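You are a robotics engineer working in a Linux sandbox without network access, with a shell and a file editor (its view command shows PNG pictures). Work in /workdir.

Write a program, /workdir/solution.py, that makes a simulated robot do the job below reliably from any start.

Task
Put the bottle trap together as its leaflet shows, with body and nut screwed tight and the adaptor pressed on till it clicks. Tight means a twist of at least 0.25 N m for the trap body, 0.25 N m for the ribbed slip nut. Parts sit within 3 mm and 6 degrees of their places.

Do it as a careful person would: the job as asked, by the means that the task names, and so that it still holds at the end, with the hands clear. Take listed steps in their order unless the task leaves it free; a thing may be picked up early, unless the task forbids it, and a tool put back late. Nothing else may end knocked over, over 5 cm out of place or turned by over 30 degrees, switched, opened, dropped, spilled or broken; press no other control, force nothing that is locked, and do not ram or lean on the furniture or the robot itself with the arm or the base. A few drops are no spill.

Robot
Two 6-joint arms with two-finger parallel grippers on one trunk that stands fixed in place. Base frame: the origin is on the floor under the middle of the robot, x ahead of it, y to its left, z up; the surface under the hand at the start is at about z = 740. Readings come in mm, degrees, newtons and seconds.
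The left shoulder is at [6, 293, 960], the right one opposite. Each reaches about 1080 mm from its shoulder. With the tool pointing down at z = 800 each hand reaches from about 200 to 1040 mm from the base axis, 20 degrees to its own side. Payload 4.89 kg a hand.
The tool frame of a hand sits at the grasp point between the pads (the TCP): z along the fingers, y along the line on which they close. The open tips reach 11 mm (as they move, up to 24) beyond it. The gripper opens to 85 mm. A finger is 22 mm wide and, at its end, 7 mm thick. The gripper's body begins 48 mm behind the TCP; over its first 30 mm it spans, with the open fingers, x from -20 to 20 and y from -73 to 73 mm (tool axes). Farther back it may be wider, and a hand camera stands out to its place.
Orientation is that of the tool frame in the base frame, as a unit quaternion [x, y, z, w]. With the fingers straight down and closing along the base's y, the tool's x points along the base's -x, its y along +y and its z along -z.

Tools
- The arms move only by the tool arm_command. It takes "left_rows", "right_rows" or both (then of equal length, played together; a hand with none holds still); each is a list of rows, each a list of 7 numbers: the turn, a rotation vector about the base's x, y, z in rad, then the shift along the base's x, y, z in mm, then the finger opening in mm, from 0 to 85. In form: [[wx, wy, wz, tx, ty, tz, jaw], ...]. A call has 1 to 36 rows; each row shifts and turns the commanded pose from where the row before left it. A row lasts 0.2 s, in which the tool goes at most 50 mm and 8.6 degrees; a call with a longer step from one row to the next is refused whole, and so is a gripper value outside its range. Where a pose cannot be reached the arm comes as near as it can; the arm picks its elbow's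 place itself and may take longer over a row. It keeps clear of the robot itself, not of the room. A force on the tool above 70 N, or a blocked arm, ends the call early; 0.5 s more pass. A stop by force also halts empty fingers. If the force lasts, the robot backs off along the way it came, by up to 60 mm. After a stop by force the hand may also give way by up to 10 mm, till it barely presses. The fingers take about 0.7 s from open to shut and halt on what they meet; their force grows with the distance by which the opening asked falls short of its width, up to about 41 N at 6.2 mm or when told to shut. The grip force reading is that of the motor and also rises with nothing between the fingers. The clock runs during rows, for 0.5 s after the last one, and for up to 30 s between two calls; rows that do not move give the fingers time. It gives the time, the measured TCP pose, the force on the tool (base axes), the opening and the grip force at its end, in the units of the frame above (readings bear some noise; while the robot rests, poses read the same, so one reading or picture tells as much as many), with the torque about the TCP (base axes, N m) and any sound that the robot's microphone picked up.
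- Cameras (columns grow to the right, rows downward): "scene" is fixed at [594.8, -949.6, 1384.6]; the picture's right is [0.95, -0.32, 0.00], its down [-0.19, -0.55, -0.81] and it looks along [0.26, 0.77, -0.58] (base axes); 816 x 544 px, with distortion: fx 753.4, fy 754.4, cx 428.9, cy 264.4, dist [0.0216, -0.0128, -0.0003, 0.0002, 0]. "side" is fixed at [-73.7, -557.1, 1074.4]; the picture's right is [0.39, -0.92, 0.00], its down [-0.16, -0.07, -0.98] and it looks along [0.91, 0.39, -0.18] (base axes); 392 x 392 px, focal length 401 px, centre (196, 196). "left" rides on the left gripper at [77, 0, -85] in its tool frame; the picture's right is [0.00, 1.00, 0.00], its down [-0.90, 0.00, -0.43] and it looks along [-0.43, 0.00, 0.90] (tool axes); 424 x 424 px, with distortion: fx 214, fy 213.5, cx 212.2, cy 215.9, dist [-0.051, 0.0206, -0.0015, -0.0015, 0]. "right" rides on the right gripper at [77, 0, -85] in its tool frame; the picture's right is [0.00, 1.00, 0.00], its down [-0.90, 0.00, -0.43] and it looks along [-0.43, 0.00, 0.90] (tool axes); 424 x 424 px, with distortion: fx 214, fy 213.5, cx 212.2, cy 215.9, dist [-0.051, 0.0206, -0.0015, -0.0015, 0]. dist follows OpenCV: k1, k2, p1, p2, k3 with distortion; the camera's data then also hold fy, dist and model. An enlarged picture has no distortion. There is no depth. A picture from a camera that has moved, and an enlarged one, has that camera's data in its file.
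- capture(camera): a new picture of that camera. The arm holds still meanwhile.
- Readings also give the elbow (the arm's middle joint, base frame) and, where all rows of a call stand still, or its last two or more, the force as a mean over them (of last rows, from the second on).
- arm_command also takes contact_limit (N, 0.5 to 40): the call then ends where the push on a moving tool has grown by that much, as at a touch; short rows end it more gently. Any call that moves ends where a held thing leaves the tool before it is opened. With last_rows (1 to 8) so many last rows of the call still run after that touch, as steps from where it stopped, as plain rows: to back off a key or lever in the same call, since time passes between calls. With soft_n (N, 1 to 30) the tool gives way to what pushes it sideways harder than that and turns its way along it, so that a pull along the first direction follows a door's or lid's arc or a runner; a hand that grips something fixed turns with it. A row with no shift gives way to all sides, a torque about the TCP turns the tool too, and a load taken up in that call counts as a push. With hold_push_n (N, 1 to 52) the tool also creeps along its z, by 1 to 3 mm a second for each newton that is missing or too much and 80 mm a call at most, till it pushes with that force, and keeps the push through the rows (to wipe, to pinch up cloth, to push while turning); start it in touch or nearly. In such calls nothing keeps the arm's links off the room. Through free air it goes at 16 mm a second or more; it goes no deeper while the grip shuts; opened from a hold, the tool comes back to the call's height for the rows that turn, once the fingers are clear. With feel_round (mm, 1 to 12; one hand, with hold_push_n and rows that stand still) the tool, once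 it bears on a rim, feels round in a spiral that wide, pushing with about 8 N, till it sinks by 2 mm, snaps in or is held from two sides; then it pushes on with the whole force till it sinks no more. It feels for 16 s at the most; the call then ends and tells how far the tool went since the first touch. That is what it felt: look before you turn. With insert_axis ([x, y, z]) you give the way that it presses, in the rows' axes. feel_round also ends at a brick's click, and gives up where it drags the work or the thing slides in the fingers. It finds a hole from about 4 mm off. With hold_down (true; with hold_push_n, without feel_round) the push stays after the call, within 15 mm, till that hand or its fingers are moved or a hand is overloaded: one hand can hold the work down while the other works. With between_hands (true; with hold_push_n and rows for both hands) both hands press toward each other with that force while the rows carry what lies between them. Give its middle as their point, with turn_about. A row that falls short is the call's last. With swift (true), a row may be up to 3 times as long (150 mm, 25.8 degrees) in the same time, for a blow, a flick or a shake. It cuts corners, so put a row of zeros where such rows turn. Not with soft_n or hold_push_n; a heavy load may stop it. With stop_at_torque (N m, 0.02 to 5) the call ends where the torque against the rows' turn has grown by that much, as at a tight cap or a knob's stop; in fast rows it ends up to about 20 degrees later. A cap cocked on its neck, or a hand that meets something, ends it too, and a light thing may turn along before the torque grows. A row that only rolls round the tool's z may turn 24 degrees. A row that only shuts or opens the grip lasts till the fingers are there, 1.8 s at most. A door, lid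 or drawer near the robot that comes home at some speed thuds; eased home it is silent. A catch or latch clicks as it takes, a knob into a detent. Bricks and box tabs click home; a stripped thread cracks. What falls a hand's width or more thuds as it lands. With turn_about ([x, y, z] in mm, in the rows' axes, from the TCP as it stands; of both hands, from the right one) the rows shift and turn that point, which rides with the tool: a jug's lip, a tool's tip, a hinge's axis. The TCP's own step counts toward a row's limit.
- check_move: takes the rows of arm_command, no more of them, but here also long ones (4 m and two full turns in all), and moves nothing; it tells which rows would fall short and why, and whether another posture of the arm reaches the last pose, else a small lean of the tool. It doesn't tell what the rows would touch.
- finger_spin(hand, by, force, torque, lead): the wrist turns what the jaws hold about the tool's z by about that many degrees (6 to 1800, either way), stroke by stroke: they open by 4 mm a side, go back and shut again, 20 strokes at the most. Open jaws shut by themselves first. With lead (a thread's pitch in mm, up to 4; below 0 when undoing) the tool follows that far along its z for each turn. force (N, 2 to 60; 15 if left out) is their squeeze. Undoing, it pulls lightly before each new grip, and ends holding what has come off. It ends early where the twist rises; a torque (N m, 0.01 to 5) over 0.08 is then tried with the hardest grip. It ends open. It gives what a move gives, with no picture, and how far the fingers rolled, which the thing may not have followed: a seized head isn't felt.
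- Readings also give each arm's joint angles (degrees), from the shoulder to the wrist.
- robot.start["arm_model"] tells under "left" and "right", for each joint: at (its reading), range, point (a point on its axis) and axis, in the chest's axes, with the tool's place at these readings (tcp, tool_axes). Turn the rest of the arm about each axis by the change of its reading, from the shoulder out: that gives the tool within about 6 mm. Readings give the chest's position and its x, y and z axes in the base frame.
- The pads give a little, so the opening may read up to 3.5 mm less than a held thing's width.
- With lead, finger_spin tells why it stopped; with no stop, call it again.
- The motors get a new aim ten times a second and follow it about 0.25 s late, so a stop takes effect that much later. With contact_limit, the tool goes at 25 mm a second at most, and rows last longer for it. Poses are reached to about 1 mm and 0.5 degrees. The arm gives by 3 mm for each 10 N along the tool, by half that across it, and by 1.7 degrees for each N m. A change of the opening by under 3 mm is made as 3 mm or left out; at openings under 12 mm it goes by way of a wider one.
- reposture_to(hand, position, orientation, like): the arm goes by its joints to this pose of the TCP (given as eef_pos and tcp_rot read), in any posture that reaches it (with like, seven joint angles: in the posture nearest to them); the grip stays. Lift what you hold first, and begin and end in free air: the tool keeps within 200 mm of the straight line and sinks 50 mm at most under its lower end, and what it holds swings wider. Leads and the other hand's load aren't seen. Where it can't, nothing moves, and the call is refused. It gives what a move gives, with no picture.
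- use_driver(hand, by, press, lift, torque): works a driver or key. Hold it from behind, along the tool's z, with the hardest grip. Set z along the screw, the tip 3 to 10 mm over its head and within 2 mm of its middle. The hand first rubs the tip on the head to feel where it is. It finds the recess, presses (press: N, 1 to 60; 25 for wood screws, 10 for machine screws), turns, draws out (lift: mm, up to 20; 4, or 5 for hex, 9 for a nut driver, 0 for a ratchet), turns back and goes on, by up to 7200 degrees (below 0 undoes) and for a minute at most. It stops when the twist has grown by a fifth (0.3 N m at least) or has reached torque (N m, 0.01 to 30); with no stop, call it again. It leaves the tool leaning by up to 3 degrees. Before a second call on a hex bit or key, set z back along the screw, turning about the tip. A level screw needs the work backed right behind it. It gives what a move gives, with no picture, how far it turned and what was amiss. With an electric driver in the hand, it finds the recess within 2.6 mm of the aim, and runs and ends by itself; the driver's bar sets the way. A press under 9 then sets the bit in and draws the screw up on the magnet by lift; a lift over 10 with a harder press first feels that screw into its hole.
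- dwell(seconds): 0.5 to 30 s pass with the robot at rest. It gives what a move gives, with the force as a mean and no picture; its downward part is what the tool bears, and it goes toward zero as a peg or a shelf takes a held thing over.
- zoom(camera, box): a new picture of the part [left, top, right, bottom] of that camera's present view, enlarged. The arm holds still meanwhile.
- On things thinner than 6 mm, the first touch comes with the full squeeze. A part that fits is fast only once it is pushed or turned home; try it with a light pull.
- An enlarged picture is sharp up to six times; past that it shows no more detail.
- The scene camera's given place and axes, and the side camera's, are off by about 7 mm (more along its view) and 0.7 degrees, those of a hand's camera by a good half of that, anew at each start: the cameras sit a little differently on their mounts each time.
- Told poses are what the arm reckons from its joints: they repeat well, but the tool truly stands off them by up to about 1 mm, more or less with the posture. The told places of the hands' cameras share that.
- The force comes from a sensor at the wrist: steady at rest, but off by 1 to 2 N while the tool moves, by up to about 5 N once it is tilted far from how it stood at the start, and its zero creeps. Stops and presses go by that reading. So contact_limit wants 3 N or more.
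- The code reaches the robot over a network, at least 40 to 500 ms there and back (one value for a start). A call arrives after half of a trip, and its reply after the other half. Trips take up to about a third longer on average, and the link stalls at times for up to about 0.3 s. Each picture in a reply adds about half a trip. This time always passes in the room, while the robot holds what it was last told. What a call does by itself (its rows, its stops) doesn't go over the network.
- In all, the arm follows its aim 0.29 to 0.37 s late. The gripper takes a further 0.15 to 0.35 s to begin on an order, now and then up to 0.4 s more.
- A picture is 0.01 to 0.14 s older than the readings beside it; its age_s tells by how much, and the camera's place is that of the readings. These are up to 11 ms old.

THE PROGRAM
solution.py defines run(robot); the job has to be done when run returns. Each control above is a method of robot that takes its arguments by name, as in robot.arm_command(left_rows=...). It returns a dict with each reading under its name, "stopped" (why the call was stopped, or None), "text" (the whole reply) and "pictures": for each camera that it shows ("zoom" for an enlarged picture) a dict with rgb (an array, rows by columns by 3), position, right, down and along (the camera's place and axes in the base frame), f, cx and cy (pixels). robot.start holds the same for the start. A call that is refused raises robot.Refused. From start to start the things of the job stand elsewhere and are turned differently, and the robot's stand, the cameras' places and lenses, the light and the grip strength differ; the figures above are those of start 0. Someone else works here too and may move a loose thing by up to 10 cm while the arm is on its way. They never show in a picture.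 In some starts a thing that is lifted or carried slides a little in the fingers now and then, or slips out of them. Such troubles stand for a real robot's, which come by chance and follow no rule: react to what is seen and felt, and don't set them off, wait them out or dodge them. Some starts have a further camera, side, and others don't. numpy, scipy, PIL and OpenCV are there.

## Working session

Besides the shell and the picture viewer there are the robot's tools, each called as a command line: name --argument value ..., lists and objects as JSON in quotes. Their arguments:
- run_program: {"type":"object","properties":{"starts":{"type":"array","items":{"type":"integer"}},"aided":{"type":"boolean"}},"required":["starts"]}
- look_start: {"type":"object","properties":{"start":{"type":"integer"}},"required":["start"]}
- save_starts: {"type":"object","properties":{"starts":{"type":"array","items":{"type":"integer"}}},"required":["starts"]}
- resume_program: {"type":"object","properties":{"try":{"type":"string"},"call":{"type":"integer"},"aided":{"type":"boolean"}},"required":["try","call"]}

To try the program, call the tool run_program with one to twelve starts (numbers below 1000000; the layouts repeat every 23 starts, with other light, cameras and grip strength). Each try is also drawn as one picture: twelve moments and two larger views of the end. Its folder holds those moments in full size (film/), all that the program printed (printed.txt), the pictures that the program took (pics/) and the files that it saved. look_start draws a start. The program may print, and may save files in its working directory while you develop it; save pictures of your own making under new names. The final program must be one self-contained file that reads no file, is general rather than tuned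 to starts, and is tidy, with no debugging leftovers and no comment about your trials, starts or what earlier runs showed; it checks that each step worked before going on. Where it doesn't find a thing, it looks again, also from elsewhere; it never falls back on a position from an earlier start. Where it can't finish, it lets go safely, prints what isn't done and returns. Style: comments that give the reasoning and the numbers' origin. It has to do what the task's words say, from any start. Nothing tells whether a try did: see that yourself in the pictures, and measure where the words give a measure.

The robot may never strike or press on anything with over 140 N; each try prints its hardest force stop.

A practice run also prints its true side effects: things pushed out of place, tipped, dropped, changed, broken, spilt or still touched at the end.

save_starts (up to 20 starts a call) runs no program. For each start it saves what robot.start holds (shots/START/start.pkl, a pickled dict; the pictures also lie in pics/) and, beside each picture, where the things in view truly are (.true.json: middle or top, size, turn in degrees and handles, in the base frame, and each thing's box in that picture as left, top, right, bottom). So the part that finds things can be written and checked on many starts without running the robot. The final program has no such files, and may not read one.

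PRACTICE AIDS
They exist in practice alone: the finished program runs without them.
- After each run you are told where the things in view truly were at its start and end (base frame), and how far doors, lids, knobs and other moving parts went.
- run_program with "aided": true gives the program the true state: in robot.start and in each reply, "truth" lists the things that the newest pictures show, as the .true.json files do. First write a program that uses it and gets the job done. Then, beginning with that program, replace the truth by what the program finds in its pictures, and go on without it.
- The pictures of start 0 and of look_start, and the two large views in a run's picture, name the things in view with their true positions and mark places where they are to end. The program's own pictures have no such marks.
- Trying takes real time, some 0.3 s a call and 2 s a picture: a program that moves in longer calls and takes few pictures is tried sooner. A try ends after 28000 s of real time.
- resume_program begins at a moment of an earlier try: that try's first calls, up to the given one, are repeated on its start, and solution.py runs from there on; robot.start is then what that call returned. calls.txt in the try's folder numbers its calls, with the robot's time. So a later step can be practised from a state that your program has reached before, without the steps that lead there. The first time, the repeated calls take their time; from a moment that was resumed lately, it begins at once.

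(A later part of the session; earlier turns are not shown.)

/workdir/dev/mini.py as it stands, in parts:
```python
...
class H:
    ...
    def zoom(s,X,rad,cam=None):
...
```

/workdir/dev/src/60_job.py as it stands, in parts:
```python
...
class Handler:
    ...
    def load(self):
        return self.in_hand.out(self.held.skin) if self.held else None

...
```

View /workdir/runs/043_start3015/film.png

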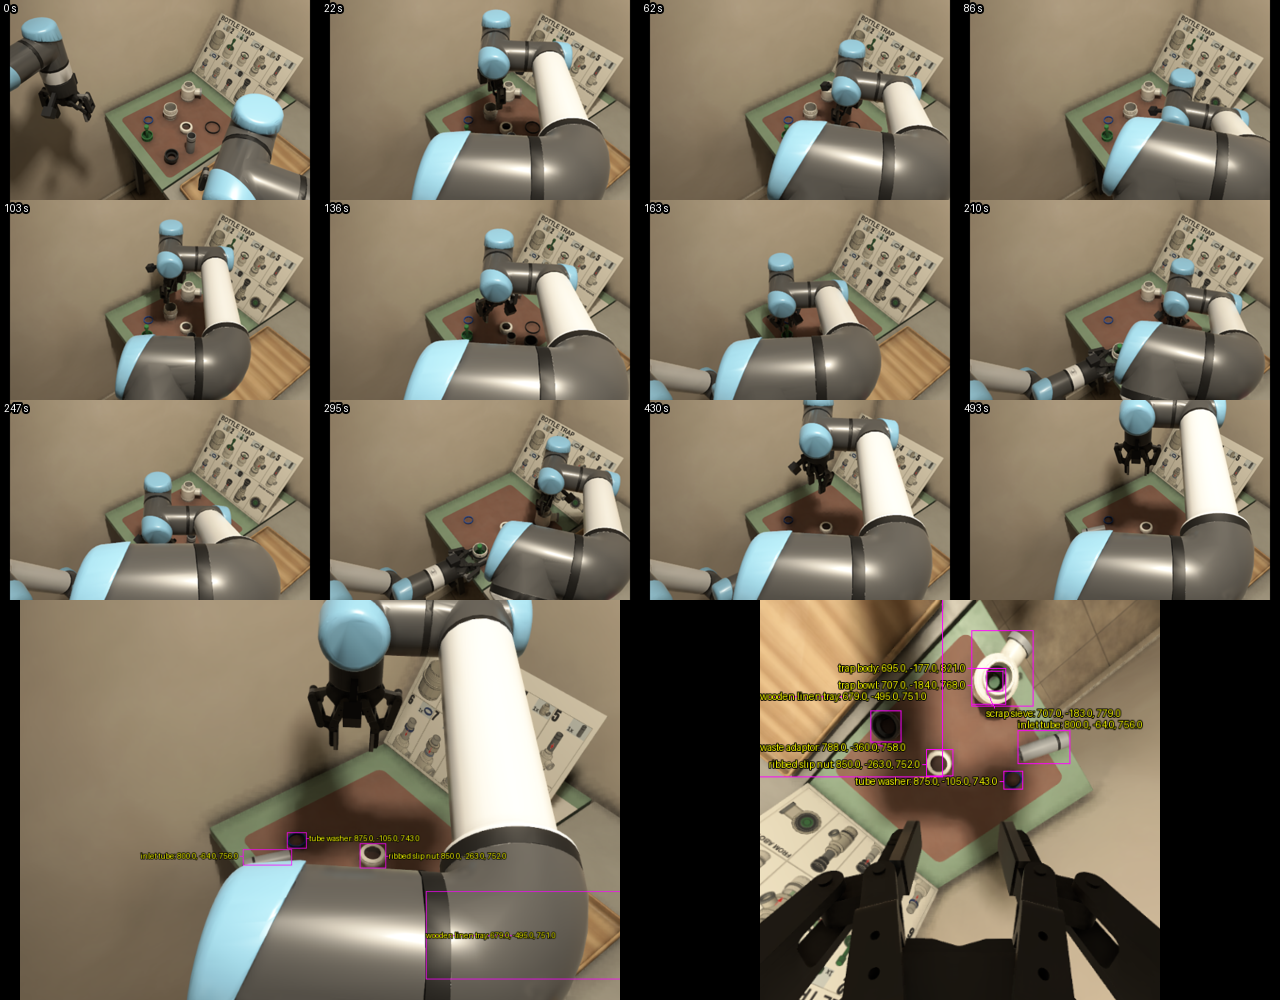

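```bash
cd /workdir && ls runs/043_start3015 runs/043_start3015/pics | tail -40; tail -n 55 runs/043_start3015/calls.txt | cut -c1-260; cat dev/build.sh; cat dev/mk3.py; cat dev/devlog.py; cat dev/x3_body.py; cat dev/x3_state.txt | cut -c1-600
```

```text
124_zoom.json
124_zoom.png
132_zoom.json
132_zoom.png
143_zoom.json
143_zoom.png
148_right.json
148_right.png
149_zoom.json
149_zoom.png
153_zoom.json
153_zoom.png
156_zoom.json
156_zoom.png
163_right.json
163_right.png
164_zoom.json
164_zoom.png
170_zoom.json
170_zoom.png
171_zoom.json
171_zoom.png
174_zoom.json
174_zoom.png
187_zoom.json
187_zoom.png
191_right.json
191_right.png
192_zoom.json
192_zoom.png
204_right.json
204_right.png
209_right.json
209_right.png
210_zoom.json
210_zoom.png
215_zoom.json
215_zoom.png
218_zoom.json
218_zoom.png
148 384.2 s arm_command
149 386.3 s arm_command
150 387.6 s arm_command
151 389.7 s arm_command
152 391.2 s arm_command
153 392.5 s arm_command
154 394.2 s arm_command
155 394.5 s zoom
156 397.2 s arm_command
157 399.1 s arm_command
158 400.6 s arm_command
159 400.8 s capture
160 401.4 s zoom
161 405.3 s arm_command
162 406.6 s arm_command
163 407.9 s arm_command
164 410.7 s arm_command
165 413.0 s arm_command
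166 417.0 s arm_command
167 418.5 s arm_command
168 420.4 s arm_command
169 422.1 s arm_command
170 424.2 s arm_command
171 424.5 s capture
172 429.5 s arm_command
173 431.8 s arm_command
174 433.7 s arm_command
175 434.0 s capture
176 434.5 s zoom
177 441.1 s arm_command
178 442.4 s arm_command
179 445.1 s arm_command
180 447.9 s arm_command
181 448.4 s zoom
182 454.3 s arm_command
183 454.5 s zoom
184 456.1 s arm_command
185 458.2 s arm_command
186 460.6 s arm_command
187 462.6 s arm_command
188 464.1 s arm_command
189 467.2 s arm_command
190 468.5 s arm_command
191 469.8 s arm_command
192 470.9 s arm_command
193 472.1 s arm_command
194 473.3 s arm_command
195 474.6 s arm_command
196 475.8 s arm_command
197 477.0 s arm_command
198 478.7 s arm_command
199 483.2 s arm_command
200 485.1 s arm_command
201 487.5 s arm_command
202 492.5 s arm_command
#!/bin/bash
# build.sh dev [extra.py] | final
cd /workdir/dev
if [ "$1" = final ]; then cat src/*.py | grep -v '^ *LOG(' > ../solution.py; else cat src/*.py $2 devlog.py > ../solution.py; fi
python -c "import ast;ast.parse(open('/workdir/solution.py').read())"; wc -l ../solution.py; date
"""mk3.py RUN STATEFILE N body.py -> x3.py with a slim embedded state"""
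import sys,base64,zlib,io,glob
src=''.join(open(f).read() for f in sorted(glob.glob('src/*.py')))+open('devlog.py').read()
exec(src)
j=_restore(sys.argv[1],_Count(None),int(sys.argv[2]))
for p in (j.scene,j.arm.lens,j.helper.lens): p.log=None;p.slopes={}
j.arm.reply=j.helper.reply={k:v for k,v in j.arm.reply.items() if k not in('pictures','truth')}
o=io.BytesIO();_P(o).dump(j);b=base64.b64encode(zlib.compress(o.getvalue())).decode();print(len(b))
open('x3.py','w').write("\nSTATE = '%s'\nNBUILT = %s\n"%(b,sys.argv[2])+open(sys.argv[3]).read())

import pickle as _pk, time as _time, traceback as _tb
np.set_printoptions(precision=2, suppress=True, linewidth=250)
_N = [0, 0]
def _fmt(x):
    if isinstance(x, (float, np.floating)): return '%.2f' % x
    if isinstance(x, tuple): return '(' + ' '.join(map(_fmt, x)) + ')'
    return ' '.join(str(x).split())
class _P(_pk.Pickler):
    def persistent_id(s, o):
        if isinstance(o, _Count): return 'robot'
        if isinstance(o, Solid): return o.name if o in PARTS else 'trap'
        if isinstance(o, type) and globals().get(o.__name__) is o: return 'class ' + o.__name__
        if getattr(o, '__name__', '') == '<lambda>': return 'lambda'
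def _restore(path, robot, n):
    trap = joined(PARTS[:n]) if n > 1 else BOWL
    class U(_pk.Unpickler):
        def persistent_load(s, k):
            if k.startswith('class '): return globals()[k[6:]]
            return {'robot': robot, 'trap': trap, 'lambda': lambda p: np.zeros(len(p), bool), **{p.name: p for p in PARTS}}[k]
    import io, base64, zlib
    j = U(io.BytesIO(zlib.decompress(base64.b64decode(path))) if len(path) > 500 else open(path, 'rb')).load(); _J[0] = j
    return j
def LOG(*a, S=None, V=None, T=None, J=None):
    if J is not None:
        _P(open('state%d_%d.pkl' % (_N[1], len(J.built)), 'wb')).dump(J)
        if str(a[0]).startswith('STATE'): return
    t = (' ' if str(a[0]).startswith(' ') else '') + ' '.join(map(_fmt, a))
    if S is not None and hasattr(S, 'reply'):
        r = S.reply
        t += ' | #%d t%.0f z%.1f F%s Tz%.2f g%.1f/%.0f %s %s' % (_N[1], r['time_s'], S.pose.p[2], S.readings['force'], S.readings['wrist_torque'][2], S.gap, S.readings['gripper_force'], (r['stopped'] or '').split('):')[-1][:28], {k: v for k, v in r.items() if not k.startswith(('left', 'right', 'chest', 'stopped')) and k not in ('text', 'truth', 'pictures', 'time_s', 'arm_model')} or '')
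    if V is not None and V[1]:
        _N[0] += 1; p, s = V; t += ' v%d' % _N[0]
        _pk.dump(dict(rgb=(np.exp(p.log) - 20).round().clip(0, 255).astype('u1'), f=p.f, c=p.centre, cam=(p.camera.p, p.camera.R), name=s.solid.name, n=len(s.solid.pieces), frame=(s.frame.p, s.frame.R), tool=(_J[0].arm.pose.p, _J[0].arm.pose.R), gap=_J[0].arm.gap), open('v%d.pkl' % _N[0], 'wb'))
    if T is not None and 'truth' in T[0].start:
        for x in T[0].capture(camera=_J[0].arm.side).get('truth') or []:
            if x['name'].split()[-1] in T[1:]: t += ' {%s %s y%s t%s %s}' % (x['name'].split()[-1], x['centre'][:2], x.get('yaw'), x.get('tilt'), x.get('foot_top_z'))
    with open('log.txt', 'a') as f: print(t.replace('.0,', ',').replace('.0]', ']'), file=f)
_J = [None]
_init = Handler.__init__
def _i(self, robot): _J[0] = self; _init(self, robot)
Handler.__init__ = _i
class _Count:
    def __init__(s, r): s._r = r
    def __getattr__(s, k):
        v = getattr(s._r, k)
        if k in ('arm_command', 'capture', 'zoom', 'dwell', 'check_move', 'finger_spin', 'reposture_to'):
            def f(**kw):
                _N[1] += 1
                r = v(**kw)
                with open('rec.pkl', 'ab') as o: _pk.dump((k, kw, r), o)
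                return r
            return f
        return v
_run = run
def run(robot):
    with open('rec.pkl', 'wb') as o: _pk.dump(('start', {}, robot.start), o)
    try: _run(_Count(robot))
    except Exception: LOG('CRASH', _tb.format_exc()[-900:]); raise
    LOG('cpu', _time.process_time())
def run(robot):
    j = _restore(STATE, robot, NBUILT); ring = j.built[-1]
    r = robot.dwell(seconds=0.5)
    j.arm.note(r); j.helper.note(r); j.arm.opening = 70.0
    j.bench.hands = [(Hand(j.helper.gap), j.helper.pose)]
    t = [x for x in robot.capture(camera=j.arm.side)['truth'] if x['name'] == 'trap bowl'][0]
    R = list(j.things.values())[-1].R
    if ring is SEAL: j.things.clear(); j.things[j.trap] = Frame([*t['centre'][:2], TABLE])
    T = (robot, ring.name)
    LOG("start", T=(robot, ring.name, 'bowl'))
    arm, grip, mate = j.arm, GRIPS[ring], MATES[ring]
    LOG("down", j.over_trap(SEATS[mate] + mate.height + 0.5, grip.loose, -90), T=T)
    for roll in (-90, 20, -50, 60):
        arm.move(arm.posed(arm.pose.p, roll))
        arm.fingers(grip.tight + 2)
        LOG("open", roll, S=arm, T=T)
        arm.move(arm.posed(arm.pose.p, roll + 20))
        LOG("twist", S=arm, T=T)
        arm.fingers(grip.loose)
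        LOG("shut", S=arm, T=T)
eJy8uwV4HMmWrWtmZmZ2m5l/MzPJzIxtarOlYkGpSlIJSmCrsiozZWbubreZuc3sNjMz3C3r9Jxz75039828O8/f53Y4FRm5Y++11l7hL9o/XeSuNKl+/ArJOWryiJkzS7WcOXPMlJGTx8xw9awc4FrkqhSSfsa0kdNmucan7RmSfuaoMVPHuEKyp8ztMWHUrNkzxvzbzAyjRkwZM2OEKyRrys/bzZC//9tPU093hRSYOnvK9HnVh42aNmNM9SmzJ8+aMGLGjBHzXCHZhs0YM2ra1JmzZsweNcsV4QpJ/2OmKyTj1NEpUyJcnVOZXa1Tj3RZXb1clTqn7pzW7BqfKyT96Fnzpo9JfiXN2IauQFvKT9OGpG7q6tatW6fv8uvHfzqnmuUaGdi60I/dNrRx/Jj82hb8R53kX7VicMmPQ1L3co3POT5P8pfG5/u373ROa3GNLxbYukNAZOvgyfeft5idJjZT0aVrdtkrPc3+e83lLS54pzfLcmHjLl/yH94Hu7qdDhv8rfWdFqn+8avAxK6vQ3vf2fVmcr9Fa7Y82JXyrbn/3rfMP75U6O8v/b3y3yulvDnvP3jz79j+juXvb6e8
```

```bash
cd /workdir/dev && cat lg.sh && cat ed.py && grep -n 'LOG(' src/*.py | cut -c1-170 && ./build.sh dev; ls /workdir/runs/043_start3015
```

```text
#!/bin/bash
# lg.sh RUNPREFIX [all]
cd /workdir; date
for r in runs/$1*; do echo "== $r"; if [ "$2" = all ]; then grep -v "^ held\|picked\|^ trap\|^ rim\|^ miss\|^mount\|^survey\|^dock\|^helper \[" $r/log.txt; else grep "SETBACK\|CRASH\|gone\|coax\|^cpu" $r/log.txt; fi | sed 's/the force on the tool chang/touch/; s/ (right hand): the held thing left the tool; the commanded pose is now the measured one/ SLIP/; s/ (left hand): the held thing left the tool; the commanded pose is now the measured one/ SLIP/; s/the held thing left the too//; s/the twist at the wrist rose to the torque asked for/OK/; s/ Tz[-0-9.]*//' | cut -c1-210 | head -${3:-50}; done
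def sub(f,a,b):
    import glob
    f=glob.glob(f'/workdir/dev/src/{f}*')[0] if f[0].isdigit() else f
    s=open(f).read(); assert s.count(a)==1,(f,a,s.count(a)); open(f,'w').write(s.replace(a,b))
def cut(f,a,b,new):
    """replace from marker a up to (not including) marker b (None: end)"""
    import glob
    f=glob.glob(f'/workdir/dev/src/{f}*')[0]
    s=open(f).read(); assert s.count(a)==1,(a,s.count(a)); i=s.index(a); j=s.index(b,i+1) if b else len(s)
    open(f,'w').write(s[:i]+new+s[j:])
src/35_arm.py:248:        LOG("mount", x[:6], np.median(np.abs(misfit(x))), misfit(x)[-15:-6])
src/40_room.py:112:                LOG("   gone", solid.name, seen and (seen.merit, seen.support))
src/60_job.py:103:        LOG("   carry", height - TABLE, self.spare([*stations, goal], arm.gap))
src/60_job.py:136:        LOG("survey", [(g[0].solid.name, len(g), round(float(max(s.merit for s in g)), 2)) for g in groups])
src/60_job.py:173:            LOG("   seeking", [solid.name for solid in self.lost()])
src/60_job.py:206:            LOG("   inspect", solid.name, guess.tilt, seen and (seen.evidence, seen.support, seen.frame.p - guess.p), V=(picture, seen))
src/60_job.py:228:        LOG("picked", solid.name, pose.into(arm.pose.p), "lean", angle(pose.z, -UP), "roll", arm.roll(pose), S=arm)
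src/60_job.py:259:        LOG("   held", solid.name, seen.support, unmoved.support, "moved", (seen.frame.p - frame.p) @ tool.R, "axis", np.degrees(seen.frame.z @ tool.R)[
src/60_job.py:326:        LOG("set down", solid.name, place, tilt, S=arm)
src/60_job.py:329:        LOG("   left", T=(self.robot, solid.name))
src/70_assembly.py:110:            LOG("dock", dock.place, heading(dock.pose.z @ self.bench.mat.R), [solid.name for solid in crowd])
src/70_assembly.py:140:            LOG("helper", pose.into(helper.pose.p), helper.readings["joint angles"], S=helper)
src/70_assembly.py:142:            LOG("helper", S=helper, T=(self.robot, "bowl"))
src/70_assembly.py:179:        LOG("   trap", seen and (seen.merit, seen.support, seen.shown, seen.frame.p - self.things[self.trap].p, seen.frame.tilt), V=(picture, seen)
src/70_assembly.py:192:        LOG("   outlet", seen and (seen.support, heading(seen.frame.x)), T=(self.robot, "body"))
src/70_assembly.py:220:        LOG("   rim", mate.name, rim.support, rim.frame.at(mate.height) - self.things[self.trap].p, rim.frame.tilt)
src/70_assembly.py:243:            LOG("put", self.held.name, "proud", (arm.pose @ self.in_hand).p[2] - rest, (arm.pose @ self.in_hand).p - self.things[self.trap].p, S=ar
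src/70_assembly.py:294:        LOG("   gauge", part.name, proud, S=self.arm, T=(self.robot, part.name))
src/70_assembly.py:317:        LOG("spin", reply["stopped"], reply.get("fingers rolled"), reply.get("heard"), arm.pose.p[2], T=(self.robot, part.name, "bowl"))
src/70_assembly.py:327:            LOG("  push", S=arm)
src/70_assembly.py:342:        LOG("   coax spread", S=arm, T=(self.robot, ring.name))
src/70_assembly.py:349:            LOG("   coax tamp", S=self.arm, T=(self.robot, ring.name))
src/70_assembly.py:358:        LOG("   seat", part.name, seen.support, seen.colour, seen.shown, proud, T=(self.robot, part.name))
src/70_assembly.py:381:        LOG("STATE", J=self)
src/70_assembly.py:388:        LOG("STATE", J=self)
src/70_assembly.py:404:                LOG("SETBACK", trouble, S=self.arm, T=(self.robot, *[part.name for part in getattr(step, "args", [BOWL])]), J=self)
1848 ../solution.py
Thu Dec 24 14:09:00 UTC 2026
calls.txt
film
film.png
pics
printed.txt
solution.py
```

```bash
cd /workdir && python - <<'E'
from PIL import Image
import glob,json
fs=sorted(glob.glob('runs/043_start3015/pics/*.png'))[-8:]
W=Image.new('RGB',(4*400,2*400))
for k,f in enumerate(fs):
    W.paste(Image.open(f).resize((400,400)),((k%4)*400,(k//4)*400))
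    d=json.load(open(f[:-4]+'.json')); print(f,[round(x) for x in d['position']],[round(x,2) for x in d['along']])
W.save('dev/m1.png')
E
```

```text
runs/043_start3015/pics/187_zoom.png [707, -183, 1004] [0.43, 0.06, -0.9]
runs/043_start3015/pics/191_right.png [680, -268, 964] [0.42, -0.11, -0.9]
runs/043_start3015/pics/192_zoom.png [680, -268, 964] [0.42, -0.11, -0.9]
runs/043_start3015/pics/204_right.png [761, -168, 1094] [0.31, -0.3, -0.9]
runs/043_start3015/pics/209_right.png [777, -208, 972] [0.01, -0.12, -0.99]
runs/043_start3015/pics/210_zoom.png [777, -208, 972] [0.01, -0.12, -0.99]
runs/043_start3015/pics/215_zoom.png [775, -175, 911] [0.01, -0.13, -0.99]
runs/043_start3015/pics/218_zoom.png [797, -51, 886] [0.05, -0.1, -0.99]
```

View /workdir/dev/m1.png

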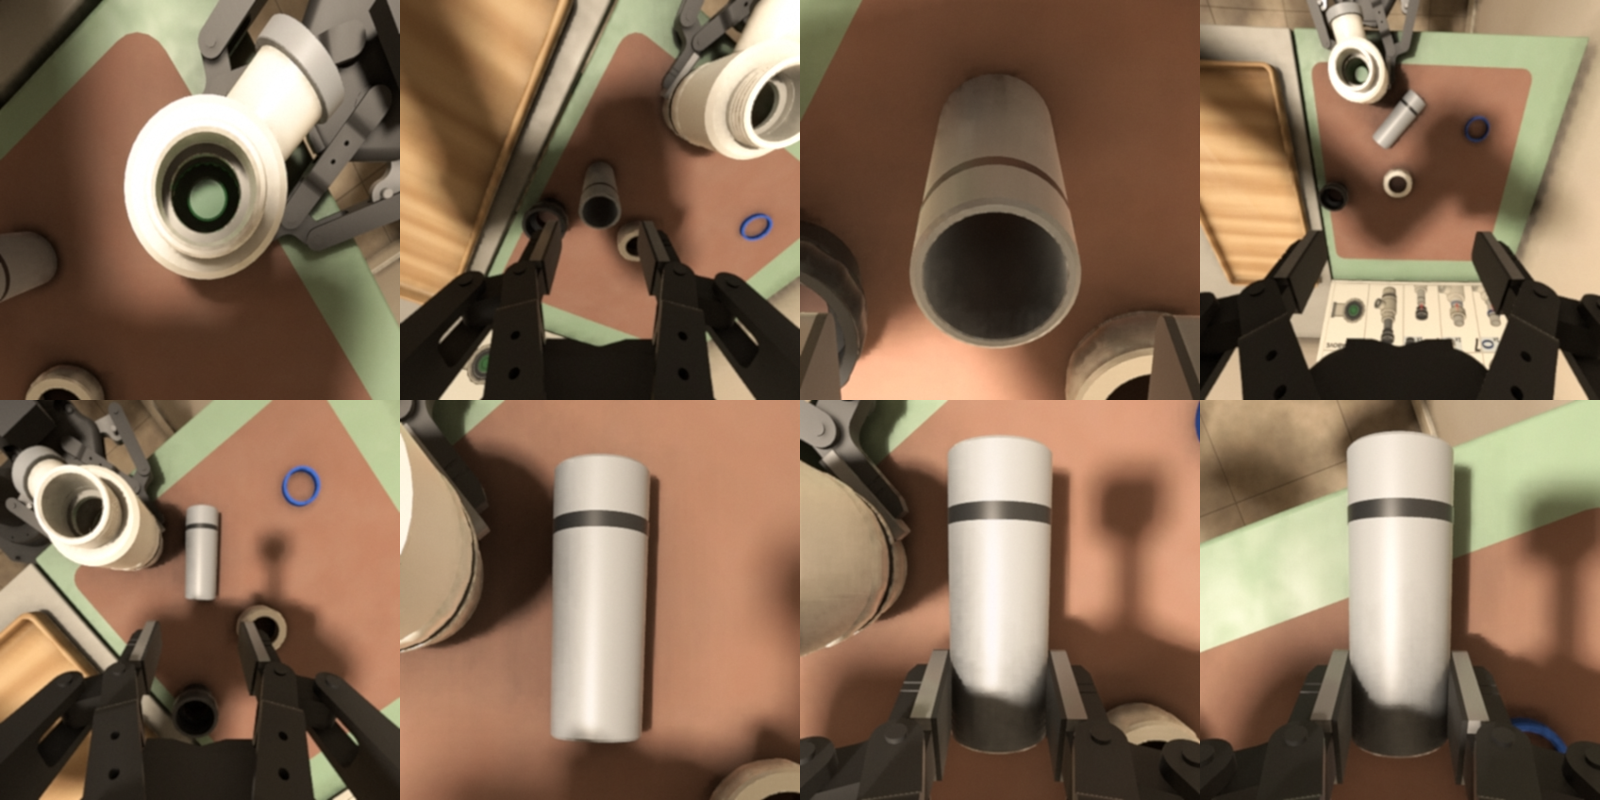

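```bash
cd /workdir && cat > solution.py <<'E'
import pickle
def run(robot):
    print(robot.start["text"][:1500])
    pickle.dump({k:v for k,v in robot.start.items() if k!='pictures'},open('s.pkl','wb'))
E
```

```text
(no output)
```

resume_program --try "043_start3015" --call 189

```text
start 3015: the program ran to its end; ended at 467 s after 0 calls; force stops 0; side effects: trap bowl is still touched; picture: runs/044_start3015/film.png
truly, at the start (base frame, mm): trap bowl middle [913.0, -190.0, 768.0], turned -8.0 degrees; scrap sieve middle [790.0, -119.0, 775.0], turned -150.0 degrees; bowl seal middle [877.0, -366.0, 743.0], turned -37.0 degrees; inlet tube middle [756.0, -289.0, 785.0], turned -81.0 degrees; tube washer middle [875.0, -105.0, 743.0], turned -76.0 degrees; trap body middle [1035.0, -264.0, 780.0], turned -87.0 degrees; ribbed slip nut middle [850.0, -263.0, 752.0], turned -37.0 degrees; waste adaptor middle [704.0, -227.0, 758.0], turned -161.0 degrees; hand towel middle [480.0, -597.0, 760.0], its own corners [[575.0, -635.0, 741.0], [544.0, -543.0, 741.0], [326.0, -598.0, 741.0], [496.0, -579.0, 768.0]], 24% lying open; wooden linen tray middle [679.0, -495.0, 751.0], turned -135.0 degrees
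truly, at the end (base frame, mm): trap bowl middle [707.0, -184.0, 768.0], turned -13.0 degrees; scrap sieve middle [707.0, -183.0, 779.0], turned 114.0 degrees; bowl seal middle [706.0, -184.0, 777.0], turned -28.0 degrees; inlet tube middle [800.0, -64.0, 756.0], turned 25.0 degrees; tube washer middle [875.0, -105.0, 743.0], turned -76.0 degrees; trap body middle [695.0, -176.0, 821.0], turned 149.0 degrees; ribbed slip nut middle [850.0, -263.0, 752.0], turned -37.0 degrees; waste adaptor middle [788.0, -360.0, 758.0], turned 179.0 degrees; wooden linen tray middle [679.0, -495.0, 751.0], turned -135.0 degrees
time_s: 467.2
left_eef_pos: [698.1, -175.2, 756.3]
left_tcp_rot: [0.294, 0.705, -0.249, 0.596]
left_force: [0.7, 3.6, 0.5]
left_wrist_torque: [-0.17, 0.03, -0.43]
left_finger_gap: 51.7
left_gripper_force: 32.6
left_joint angles: [29.9, 78.7, 0.0, 73.0, 231.7, 74.8, -2.6]
left_elbow: [417.9, 206.1, 1043.9]
right_eef_pos: [721.5, 55.6, 866.8]
right_tcp_rot: [0.538, 0.731, -0.121, 0.402]
right_force: [0.4, -1.7, 0.5]
right_wrist_torque: [0.17, 0.09, 0.09]
right_finger_gap: 48.4
right_gripper_force: 0.1
right_joint angles: [39.3, 58.2, 0.0, 55.1, 110.4, 139.6, 113.4]
right_elbow: [335.1, -185.9, 1184.3]
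right hand out of reach, approached as far as the arm can: row 11 (row 11: the arm would meet the other arm; short by 6.0 mm and 2.0 degrees)
right joints allow a turn about the tool's z of: [60.0, -280.0]
chest position: [-0.0, -0.1, 959.9]
chest axes: [[1.0, 0.0001, 0.0], [-0.0001, 1.0, 0.0], [0.0, 0.0, 1.0]]
```

```bash
cd /workdir/dev && ./build.sh dev
```

```text
1848 ../solution.py
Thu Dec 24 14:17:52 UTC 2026
```

run_program --starts '[3015,3017,3018]' --aided true

```text
start 3015: the program ran to its end; ended at 719 s after 289 calls; force stops 0; side effects: none; picture: runs/045_start3015/film.png
truly, at the start (base frame, mm): trap bowl middle [913.0, -190.0, 768.0], turned -8.0 degrees; scrap sieve middle [790.0, -119.0, 775.0], turned -150.0 degrees; bowl seal middle [877.0, -366.0, 743.0], turned -37.0 degrees; inlet tube middle [756.0, -289.0, 785.0], turned -81.0 degrees; tube washer middle [875.0, -105.0, 743.0], turned -76.0 degrees; trap body middle [1035.0, -264.0, 780.0], turned -87.0 degrees; ribbed slip nut middle [850.0, -263.0, 752.0], turned -37.0 degrees; waste adaptor middle [704.0, -227.0, 758.0], turned -161.0 degrees; hand towel middle [480.0, -597.0, 760.0], its own corners [[575.0, -635.0, 741.0], [544.0, -543.0, 741.0], [326.0, -598.0, 741.0], [496.0, -579.0, 768.0]], 24% lying open; wooden linen tray middle [679.0, -495.0, 751.0], turned -135.0 degrees
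truly, at the end (base frame, mm): trap bowl middle [705.0, -183.0, 768.0], turned -24.0 degrees; scrap sieve middle [705.0, -183.0, 779.0], turned 104.0 degrees; bowl seal middle [705.0, -182.0, 777.0], turned -39.0 degrees; inlet tube middle [705.0, -183.0, 884.0], turned -99.0 degrees; tube washer middle [705.0, -183.0, 864.0], turned -96.0 degrees; trap body middle [691.0, -188.0, 821.0], turned -161.0 degrees; ribbed slip nut middle [705.0, -183.0, 860.0], turned -72.0 degrees; waste adaptor middle [705.0, -183.0, 931.0], turned 179.0 degrees; wooden linen tray middle [679.0, -495.0, 751.0], turned -135.0 degrees
Trying again: stopped in row 6 (right hand): the held thing left the tool; the commanded pose is now the measured one.
Trying again: the washer is not in the fingers.

start 3017: the program ran to its end; ended at 670 s after 291 calls; force stops 0; side effects: none; picture: runs/045_start3017/film.png
truly, at the start (base frame, mm): trap bowl middle [659.0, -188.0, 768.0], turned 141.0 degrees; scrap sieve middle [897.0, -77.0, 775.0], turned -64.0 degrees; bowl seal middle [872.0, -245.0, 743.0], turned -88.0 degrees; inlet tube middle [750.0, -270.0, 785.0], turned -70.0 degrees; tube washer middle [965.0, -115.0, 743.0], turned 137.0 degrees; trap body middle [927.0, -347.0, 780.0], turned 143.0 degrees; ribbed slip nut middle [727.0, -128.0, 752.0], turned -123.0 degrees; waste adaptor middle [848.0, -150.0, 758.0], turned -137.0 degrees; hand towel middle [445.0, -562.0, 760.0], its own corners [[540.0, -600.0, 741.0], [509.0, -508.0, 741.0], [290.0, -562.0, 741.0], [460.0, -544.0, 768.0]], 24% lying open; wooden linen tray middle [643.0, -460.0, 751.0], turned -135.0 degrees
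truly, at the end (base frame, mm): trap bowl middle [632.0, -193.0, 768.0], turned 141.0 degrees; scrap sieve middle [631.0, -193.0, 779.0], turned -153.0 degrees; bowl seal middle [631.0, -193.0, 777.0], turned -86.0 degrees; inlet tube middle [632.0, -193.0, 884.0], turned -114.0 degrees; tube washer middle [632.0, -193.0, 864.0], turned -26.0 degrees; trap body middle [620.0, -185.0, 821.0], turned 146.0 degrees; ribbed slip nut middle [632.0, -193.0, 860.0], turned 178.0 degrees; waste adaptor middle [632.0, -193.0, 931.0], turned -167.0 degrees; wooden linen tray middle [643.0, -460.0, 751.0], turned -135.0 degrees
Trying again: the washer is not in the fingers.
Trying again: the washer is not in the fingers.
Trying again: the washer is not in the fingers.

start 3018: the program ran to its end; ended at 680 s after 251 calls; force stops 0; side effects: none; picture: runs/045_start3018/film.png
truly, at the start (base frame, mm): trap bowl middle [759.0, -377.0, 768.0], turned 61.0 degrees; scrap sieve middle [852.0, -109.0, 775.0], turned -50.0 degrees; bowl seal middle [898.0, -454.0, 743.0], turned -33.0 degrees; inlet tube middle [715.0, -282.0, 785.0], turned 2.0 degrees; tube washer middle [897.0, -185.0, 743.0], turned -21.0 degrees; trap body middle [960.0, -281.0, 780.0], turned 89.0 degrees; ribbed slip nut middle [716.0, -156.0, 752.0], turned 53.0 degrees; waste adaptor middle [774.0, -206.0, 758.0], turned 102.0 degrees; wooden linen tray middle [608.0, -566.0, 751.0], turned -135.0 degrees; hand towel middle [410.0, -668.0, 760.0], its own corners [[505.0, -706.0, 741.0], [473.0, -614.0, 741.0], [255.0, -668.0, 741.0], [425.0, -650.0, 768.0]], 24% lying open
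truly, at the end (base frame, mm): trap bowl middle [614.0, -286.0, 768.0], turned 60.0 degrees; scrap sieve middle [613.0, -286.0, 779.0], turned -132.0 degrees; bowl seal middle [614.0, -285.0, 777.0], turned -36.0 degrees; inlet tube middle [613.0, -285.0, 884.0], turned -12.0 degrees; tube washer middle [613.0, -286.0, 864.0], turned -12.0 degrees; trap body middle [616.0, -271.0, 821.0], turned 79.0 degrees; ribbed slip nut middle [614.0, -286.0, 860.0], turned -7.0 degrees; waste adaptor middle [613.0, -285.0, 931.0], turned 87.0 degrees; wooden linen tray middle [608.0, -566.0, 751.0], turned -135.0 degrees
```

```bash
cd /workdir/dev && cp final_039.py ../solution.py && cat lib.py | head -40 && cat t_plan.py | head -80; python - <<'E'
from PIL import Image
import glob,json
for n,r in enumerate(('043_start3017','043_start3018')):
    fs=[f for f in sorted(glob.glob(f'/workdir/runs/{r}/pics/*zoom.png'))]
    fs=fs[-32:-8]
    W=Image.new('RGB',(6*270,4*270))
    for k,f in enumerate(fs):
        W.paste(Image.open(f).resize((270,270)),((k%6)*270,(k//6)*270))
    print([f.split('/')[-1][:3] for f in fs])
    W.save(f'm{n+1}.png')
E
```

```text
import glob,sys,time,pickle,os
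os.environ['OPENBLAS_NUM_THREADS']='1'
from common import load,loadpic,tframe
for _f in sorted(glob.glob('/workdir/dev/src/*.py')): exec(compile(open(_f).read(),_f,'exec'))
LOG=lambda *a,**k:None
np.set_printoptions(precision=2,suppress=True,linewidth=200)
BY={p.name:p for p in PARTS}
def truths(th):
    o={}
    for k,t in th.items():
        n=k.split()[-1]
        if n in BY:
            f=Frame(t['centre'][:2]+[TABLE],about('z',t['yaw']))
            o[BY[n]]=f+(-14.2*f.x if n=='body' else 0)
    return o
def overlay(pic,items,W=600,crop=True,sp=2):
    im=(np.exp(pic.log)-20).clip(0,255)[:,:,::-1]
    qs=[]
    for s,f in items:
        P,q,n=pic.trace(s,f,sp);qs.append((q,in_sight(pic,P,[x for x in items if x[0] is not s])))
    if crop and qs: a=np.vstack([q for q,_ in qs]);lo=a.min(0)-10;hi=a.max(0)+10
    else: lo=np.zeros(2);hi=pic.size
    k=W/(hi-lo).max();m=(lo+hi)/2
    im=cv2.warpAffine(im,np.array([[k,0,W/2-k*m[0]],[0,k,W/2-k*m[1]]]),(W,W),flags=cv2.INTER_CUBIC).clip(0,255)
    im=(255*(im/255.)**.65).astype(np.uint8)
    for q,ok in qs:
        for (u,v),o in zip(((q-m)*k+W/2).clip(-99,W+99),ok): cv2.circle(im,(int(u*16),int(v*16)),10,(0,255,255) if o else (0,0,255),-1,cv2.LINE_AA,4)
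    return im
def sheet(ims,cols,out='/workdir/dev/m1.png'):
    ims=list(ims)
    while len(ims)%cols: ims.append(ims[0]*0)
    cv2.imwrite(out,np.vstack([np.hstack(ims[k:k+cols]) for k in range(0,len(ims),cols)]))
class Fake:
    def __init__(s,start): s.start=start
def boxes_on(im,pic,pose,gap,k=1,n=7):
    for j,(lo,hi) in enumerate(zip(*hand_boxes(gap))):
        if j>=n: break
        for m in (1,-1):
            C=grid(*zip(lo,hi));q=pic.pixels(pose.out(C*[1,m,1]))*k
            for a in range(8):
"""kinematic dry run of the planner: t_plan.py [seed] [starts...]"""
from lib import *
import lib
seed=int(sys.argv[1]) if len(sys.argv)>1 else 0
class Sim:
    def __init__(s,d):
        s.start=d;s.P={a:Frame(d[a+'_eef_pos'],Rotation.from_quat(d[a+'_tcp_rot']).as_matrix()) for a in('left','right')};s.q={a:90 for a in s.P};s.g={a:85 for a in s.P};s.t=0
    def rep(s):
        r=dict(stopped=None,text='')
        for a,p in s.P.items(): r.update({a+'_eef_pos':p.p,a+'_tcp_rot':Rotation.from_matrix(p.R).as_quat(),a+'_finger_gap':s.g[a],a+'_force':[0,0,0],a+'_wrist_torque':[0,0,0],a+'_joint angles':[0,0,0,0,0,s.q[a],0]})
        return r
    def arm_command(s,**k):
        for a in s.P:
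            for r in k.get(a+'_rows',[]):
                assert length(r[:3])<np.radians(8.6) or length(r[:2])<1e-6
                s.P[a]=Frame(s.P[a].p+r[3:6],rotation(r[:3])@s.P[a].R);s.t+=.2
                s.g[a]=r[6] if r[6]>0 and r[6]!=getattr(s,"w",0)-9 else (52 if a==s.j.helper.side else s.w)
        s.t+=.8;return s.rep()
    def reposture_to(s,hand,position,orientation,like):
        s.P[hand]=Frame(position,Rotation.from_quat(orientation).as_matrix());s.q[hand]=-90;return s.rep()
class Dry(Assembler):
    def glance(s,t): pass
    def measure_held(s): return True
    def pick(s,solid,grip,pose):
        s.robot.w=grip.width
        if angle(pose.z,-UP)>1 or s.moving: o.append('%s%d'%(solid.name,round(angle(pose.z,-UP))))
        super().pick(solid,grip,pose)
    moving=False
    def rehome(s,*a):
        s.moving=True
        try: super().rehome(*a)
        finally: s.moving=False
    def high_way(s,*g):
        if s.held: o.append('^')
        return super().high_way(*g)
    def inspect(s,p): pass
    def look_at_trap(s): pass
    def find_outlet(s): pass
    def gauge(s,p): s.withdraw();s.over_trap(SEATS[p]+p.height,GRIPS[p].width-12);s.withdraw();return 0
    def on_trap(s,p,part,**k):
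        import types;return types.SimpleNamespace(frame=s.things[s.trap]+SEATS[part]*UP,support=1,merit=1,shown=1,colour=1)
    def screw(s,p): s.arm.fingers(60);return True
    click=screw
Arm.picture=lambda *a:None
for st in map(int,sys.argv[2:]) if len(sys.argv)>2 else range(23):
    d,th=load(st);T=truths(th);r=Sim(d);j=r.j=Dry(r);j.things.update(T);t=time.time();o=[]
    rng=np.random.default_rng([seed,st])
    for _ in range(200 if seed else 0):
        p=PARTS[rng.integers(8)];f=j.things[p]+np.r_[rng.normal(size=2)*40,0]
        if (abs(j.bench.mat.into(f.p)[:2])<MAT_HALF).all() and length(f.p[:2])<1060 and all(length(f.p-g.p)>p.reach+q.reach+10 for q,g in j.bench.others(p)):
            j.things[p]=f
            if rng.random()<.3: break
    def topple(part):
        for _ in range(500):
            R=about('z',rng.uniform(0,360))@(about('x',180) if rng.random()<.15 and part in (NUT,ADAPTOR) else part.lying()@about('z',rng.choice([-78,78])))
            f=part.resting(R);f=f+(j.bench.mat.out([rng.uniform(-200,250),rng.uniform(-185,244),0])-f.at(part.height/2)*[1,1,0]);P=f.out(part.skin)
            if j.bench.room(P).min()>0 and all(length((P[::3,None]-g.out(q.skin)[::3])[...,:2]).min()>5 for q,g in j.bench.others(part)):
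                j.things[part]=f;o.append('\n   <%s %d %d y%d t%d>'%(part.name,*j.bench.mat.into(f.at(part.height/2))[:2],heading(f.z@j.bench.mat.R),f.tilt));return
    try:
        j.helper.move(j.helper.posed([330,.36*j.helper.base[1],1100],0));j.arm.move(j.home(0,950));j.moor();o.append('dock%+d/%d r%d t%d'%(j.bench.mat.into(j.things[BOWL].p)[1],heading(j.helper.pose.z@j.bench.mat.R),j.helper.roll(j.helper.pose),j.bench.off_table(j.helper.limbs(j.helper.pose)).min()))
        for part in PARTS[1:]:
            if seed>=100 and part not in RINGS:
                f0=j.things[part];topple(part)
                try: j.add(part);continue
                except Setback as e: o.append('!!!!!! '+str(e));j.held=None;j.arm.fingers(70);j.withdraw();j.things[part]=f0
            j.add(part)
        j.travel(j.home(0,TABLE+330))
    except Setback as e: o.append('!!!!!! '+str(e))
    print(st,j.arm.side[0],*o,'| %.0fs cpu %.0f'%(r.t,time.time()-t),flush=True)
['164', '165', '167', '175', '229', '230', '245', '246', '248', '254', '264', '277', '281', '292', '301', '314', '318', '329', '338', '351', '355', '366', '375', '380']
['154', '160', '165', '166', '169', '176', '186', '187', '190', '197', '207', '220', '224', '235', '245', '258', '262', '273', '282', '295', '299', '310', '320', '325']
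```

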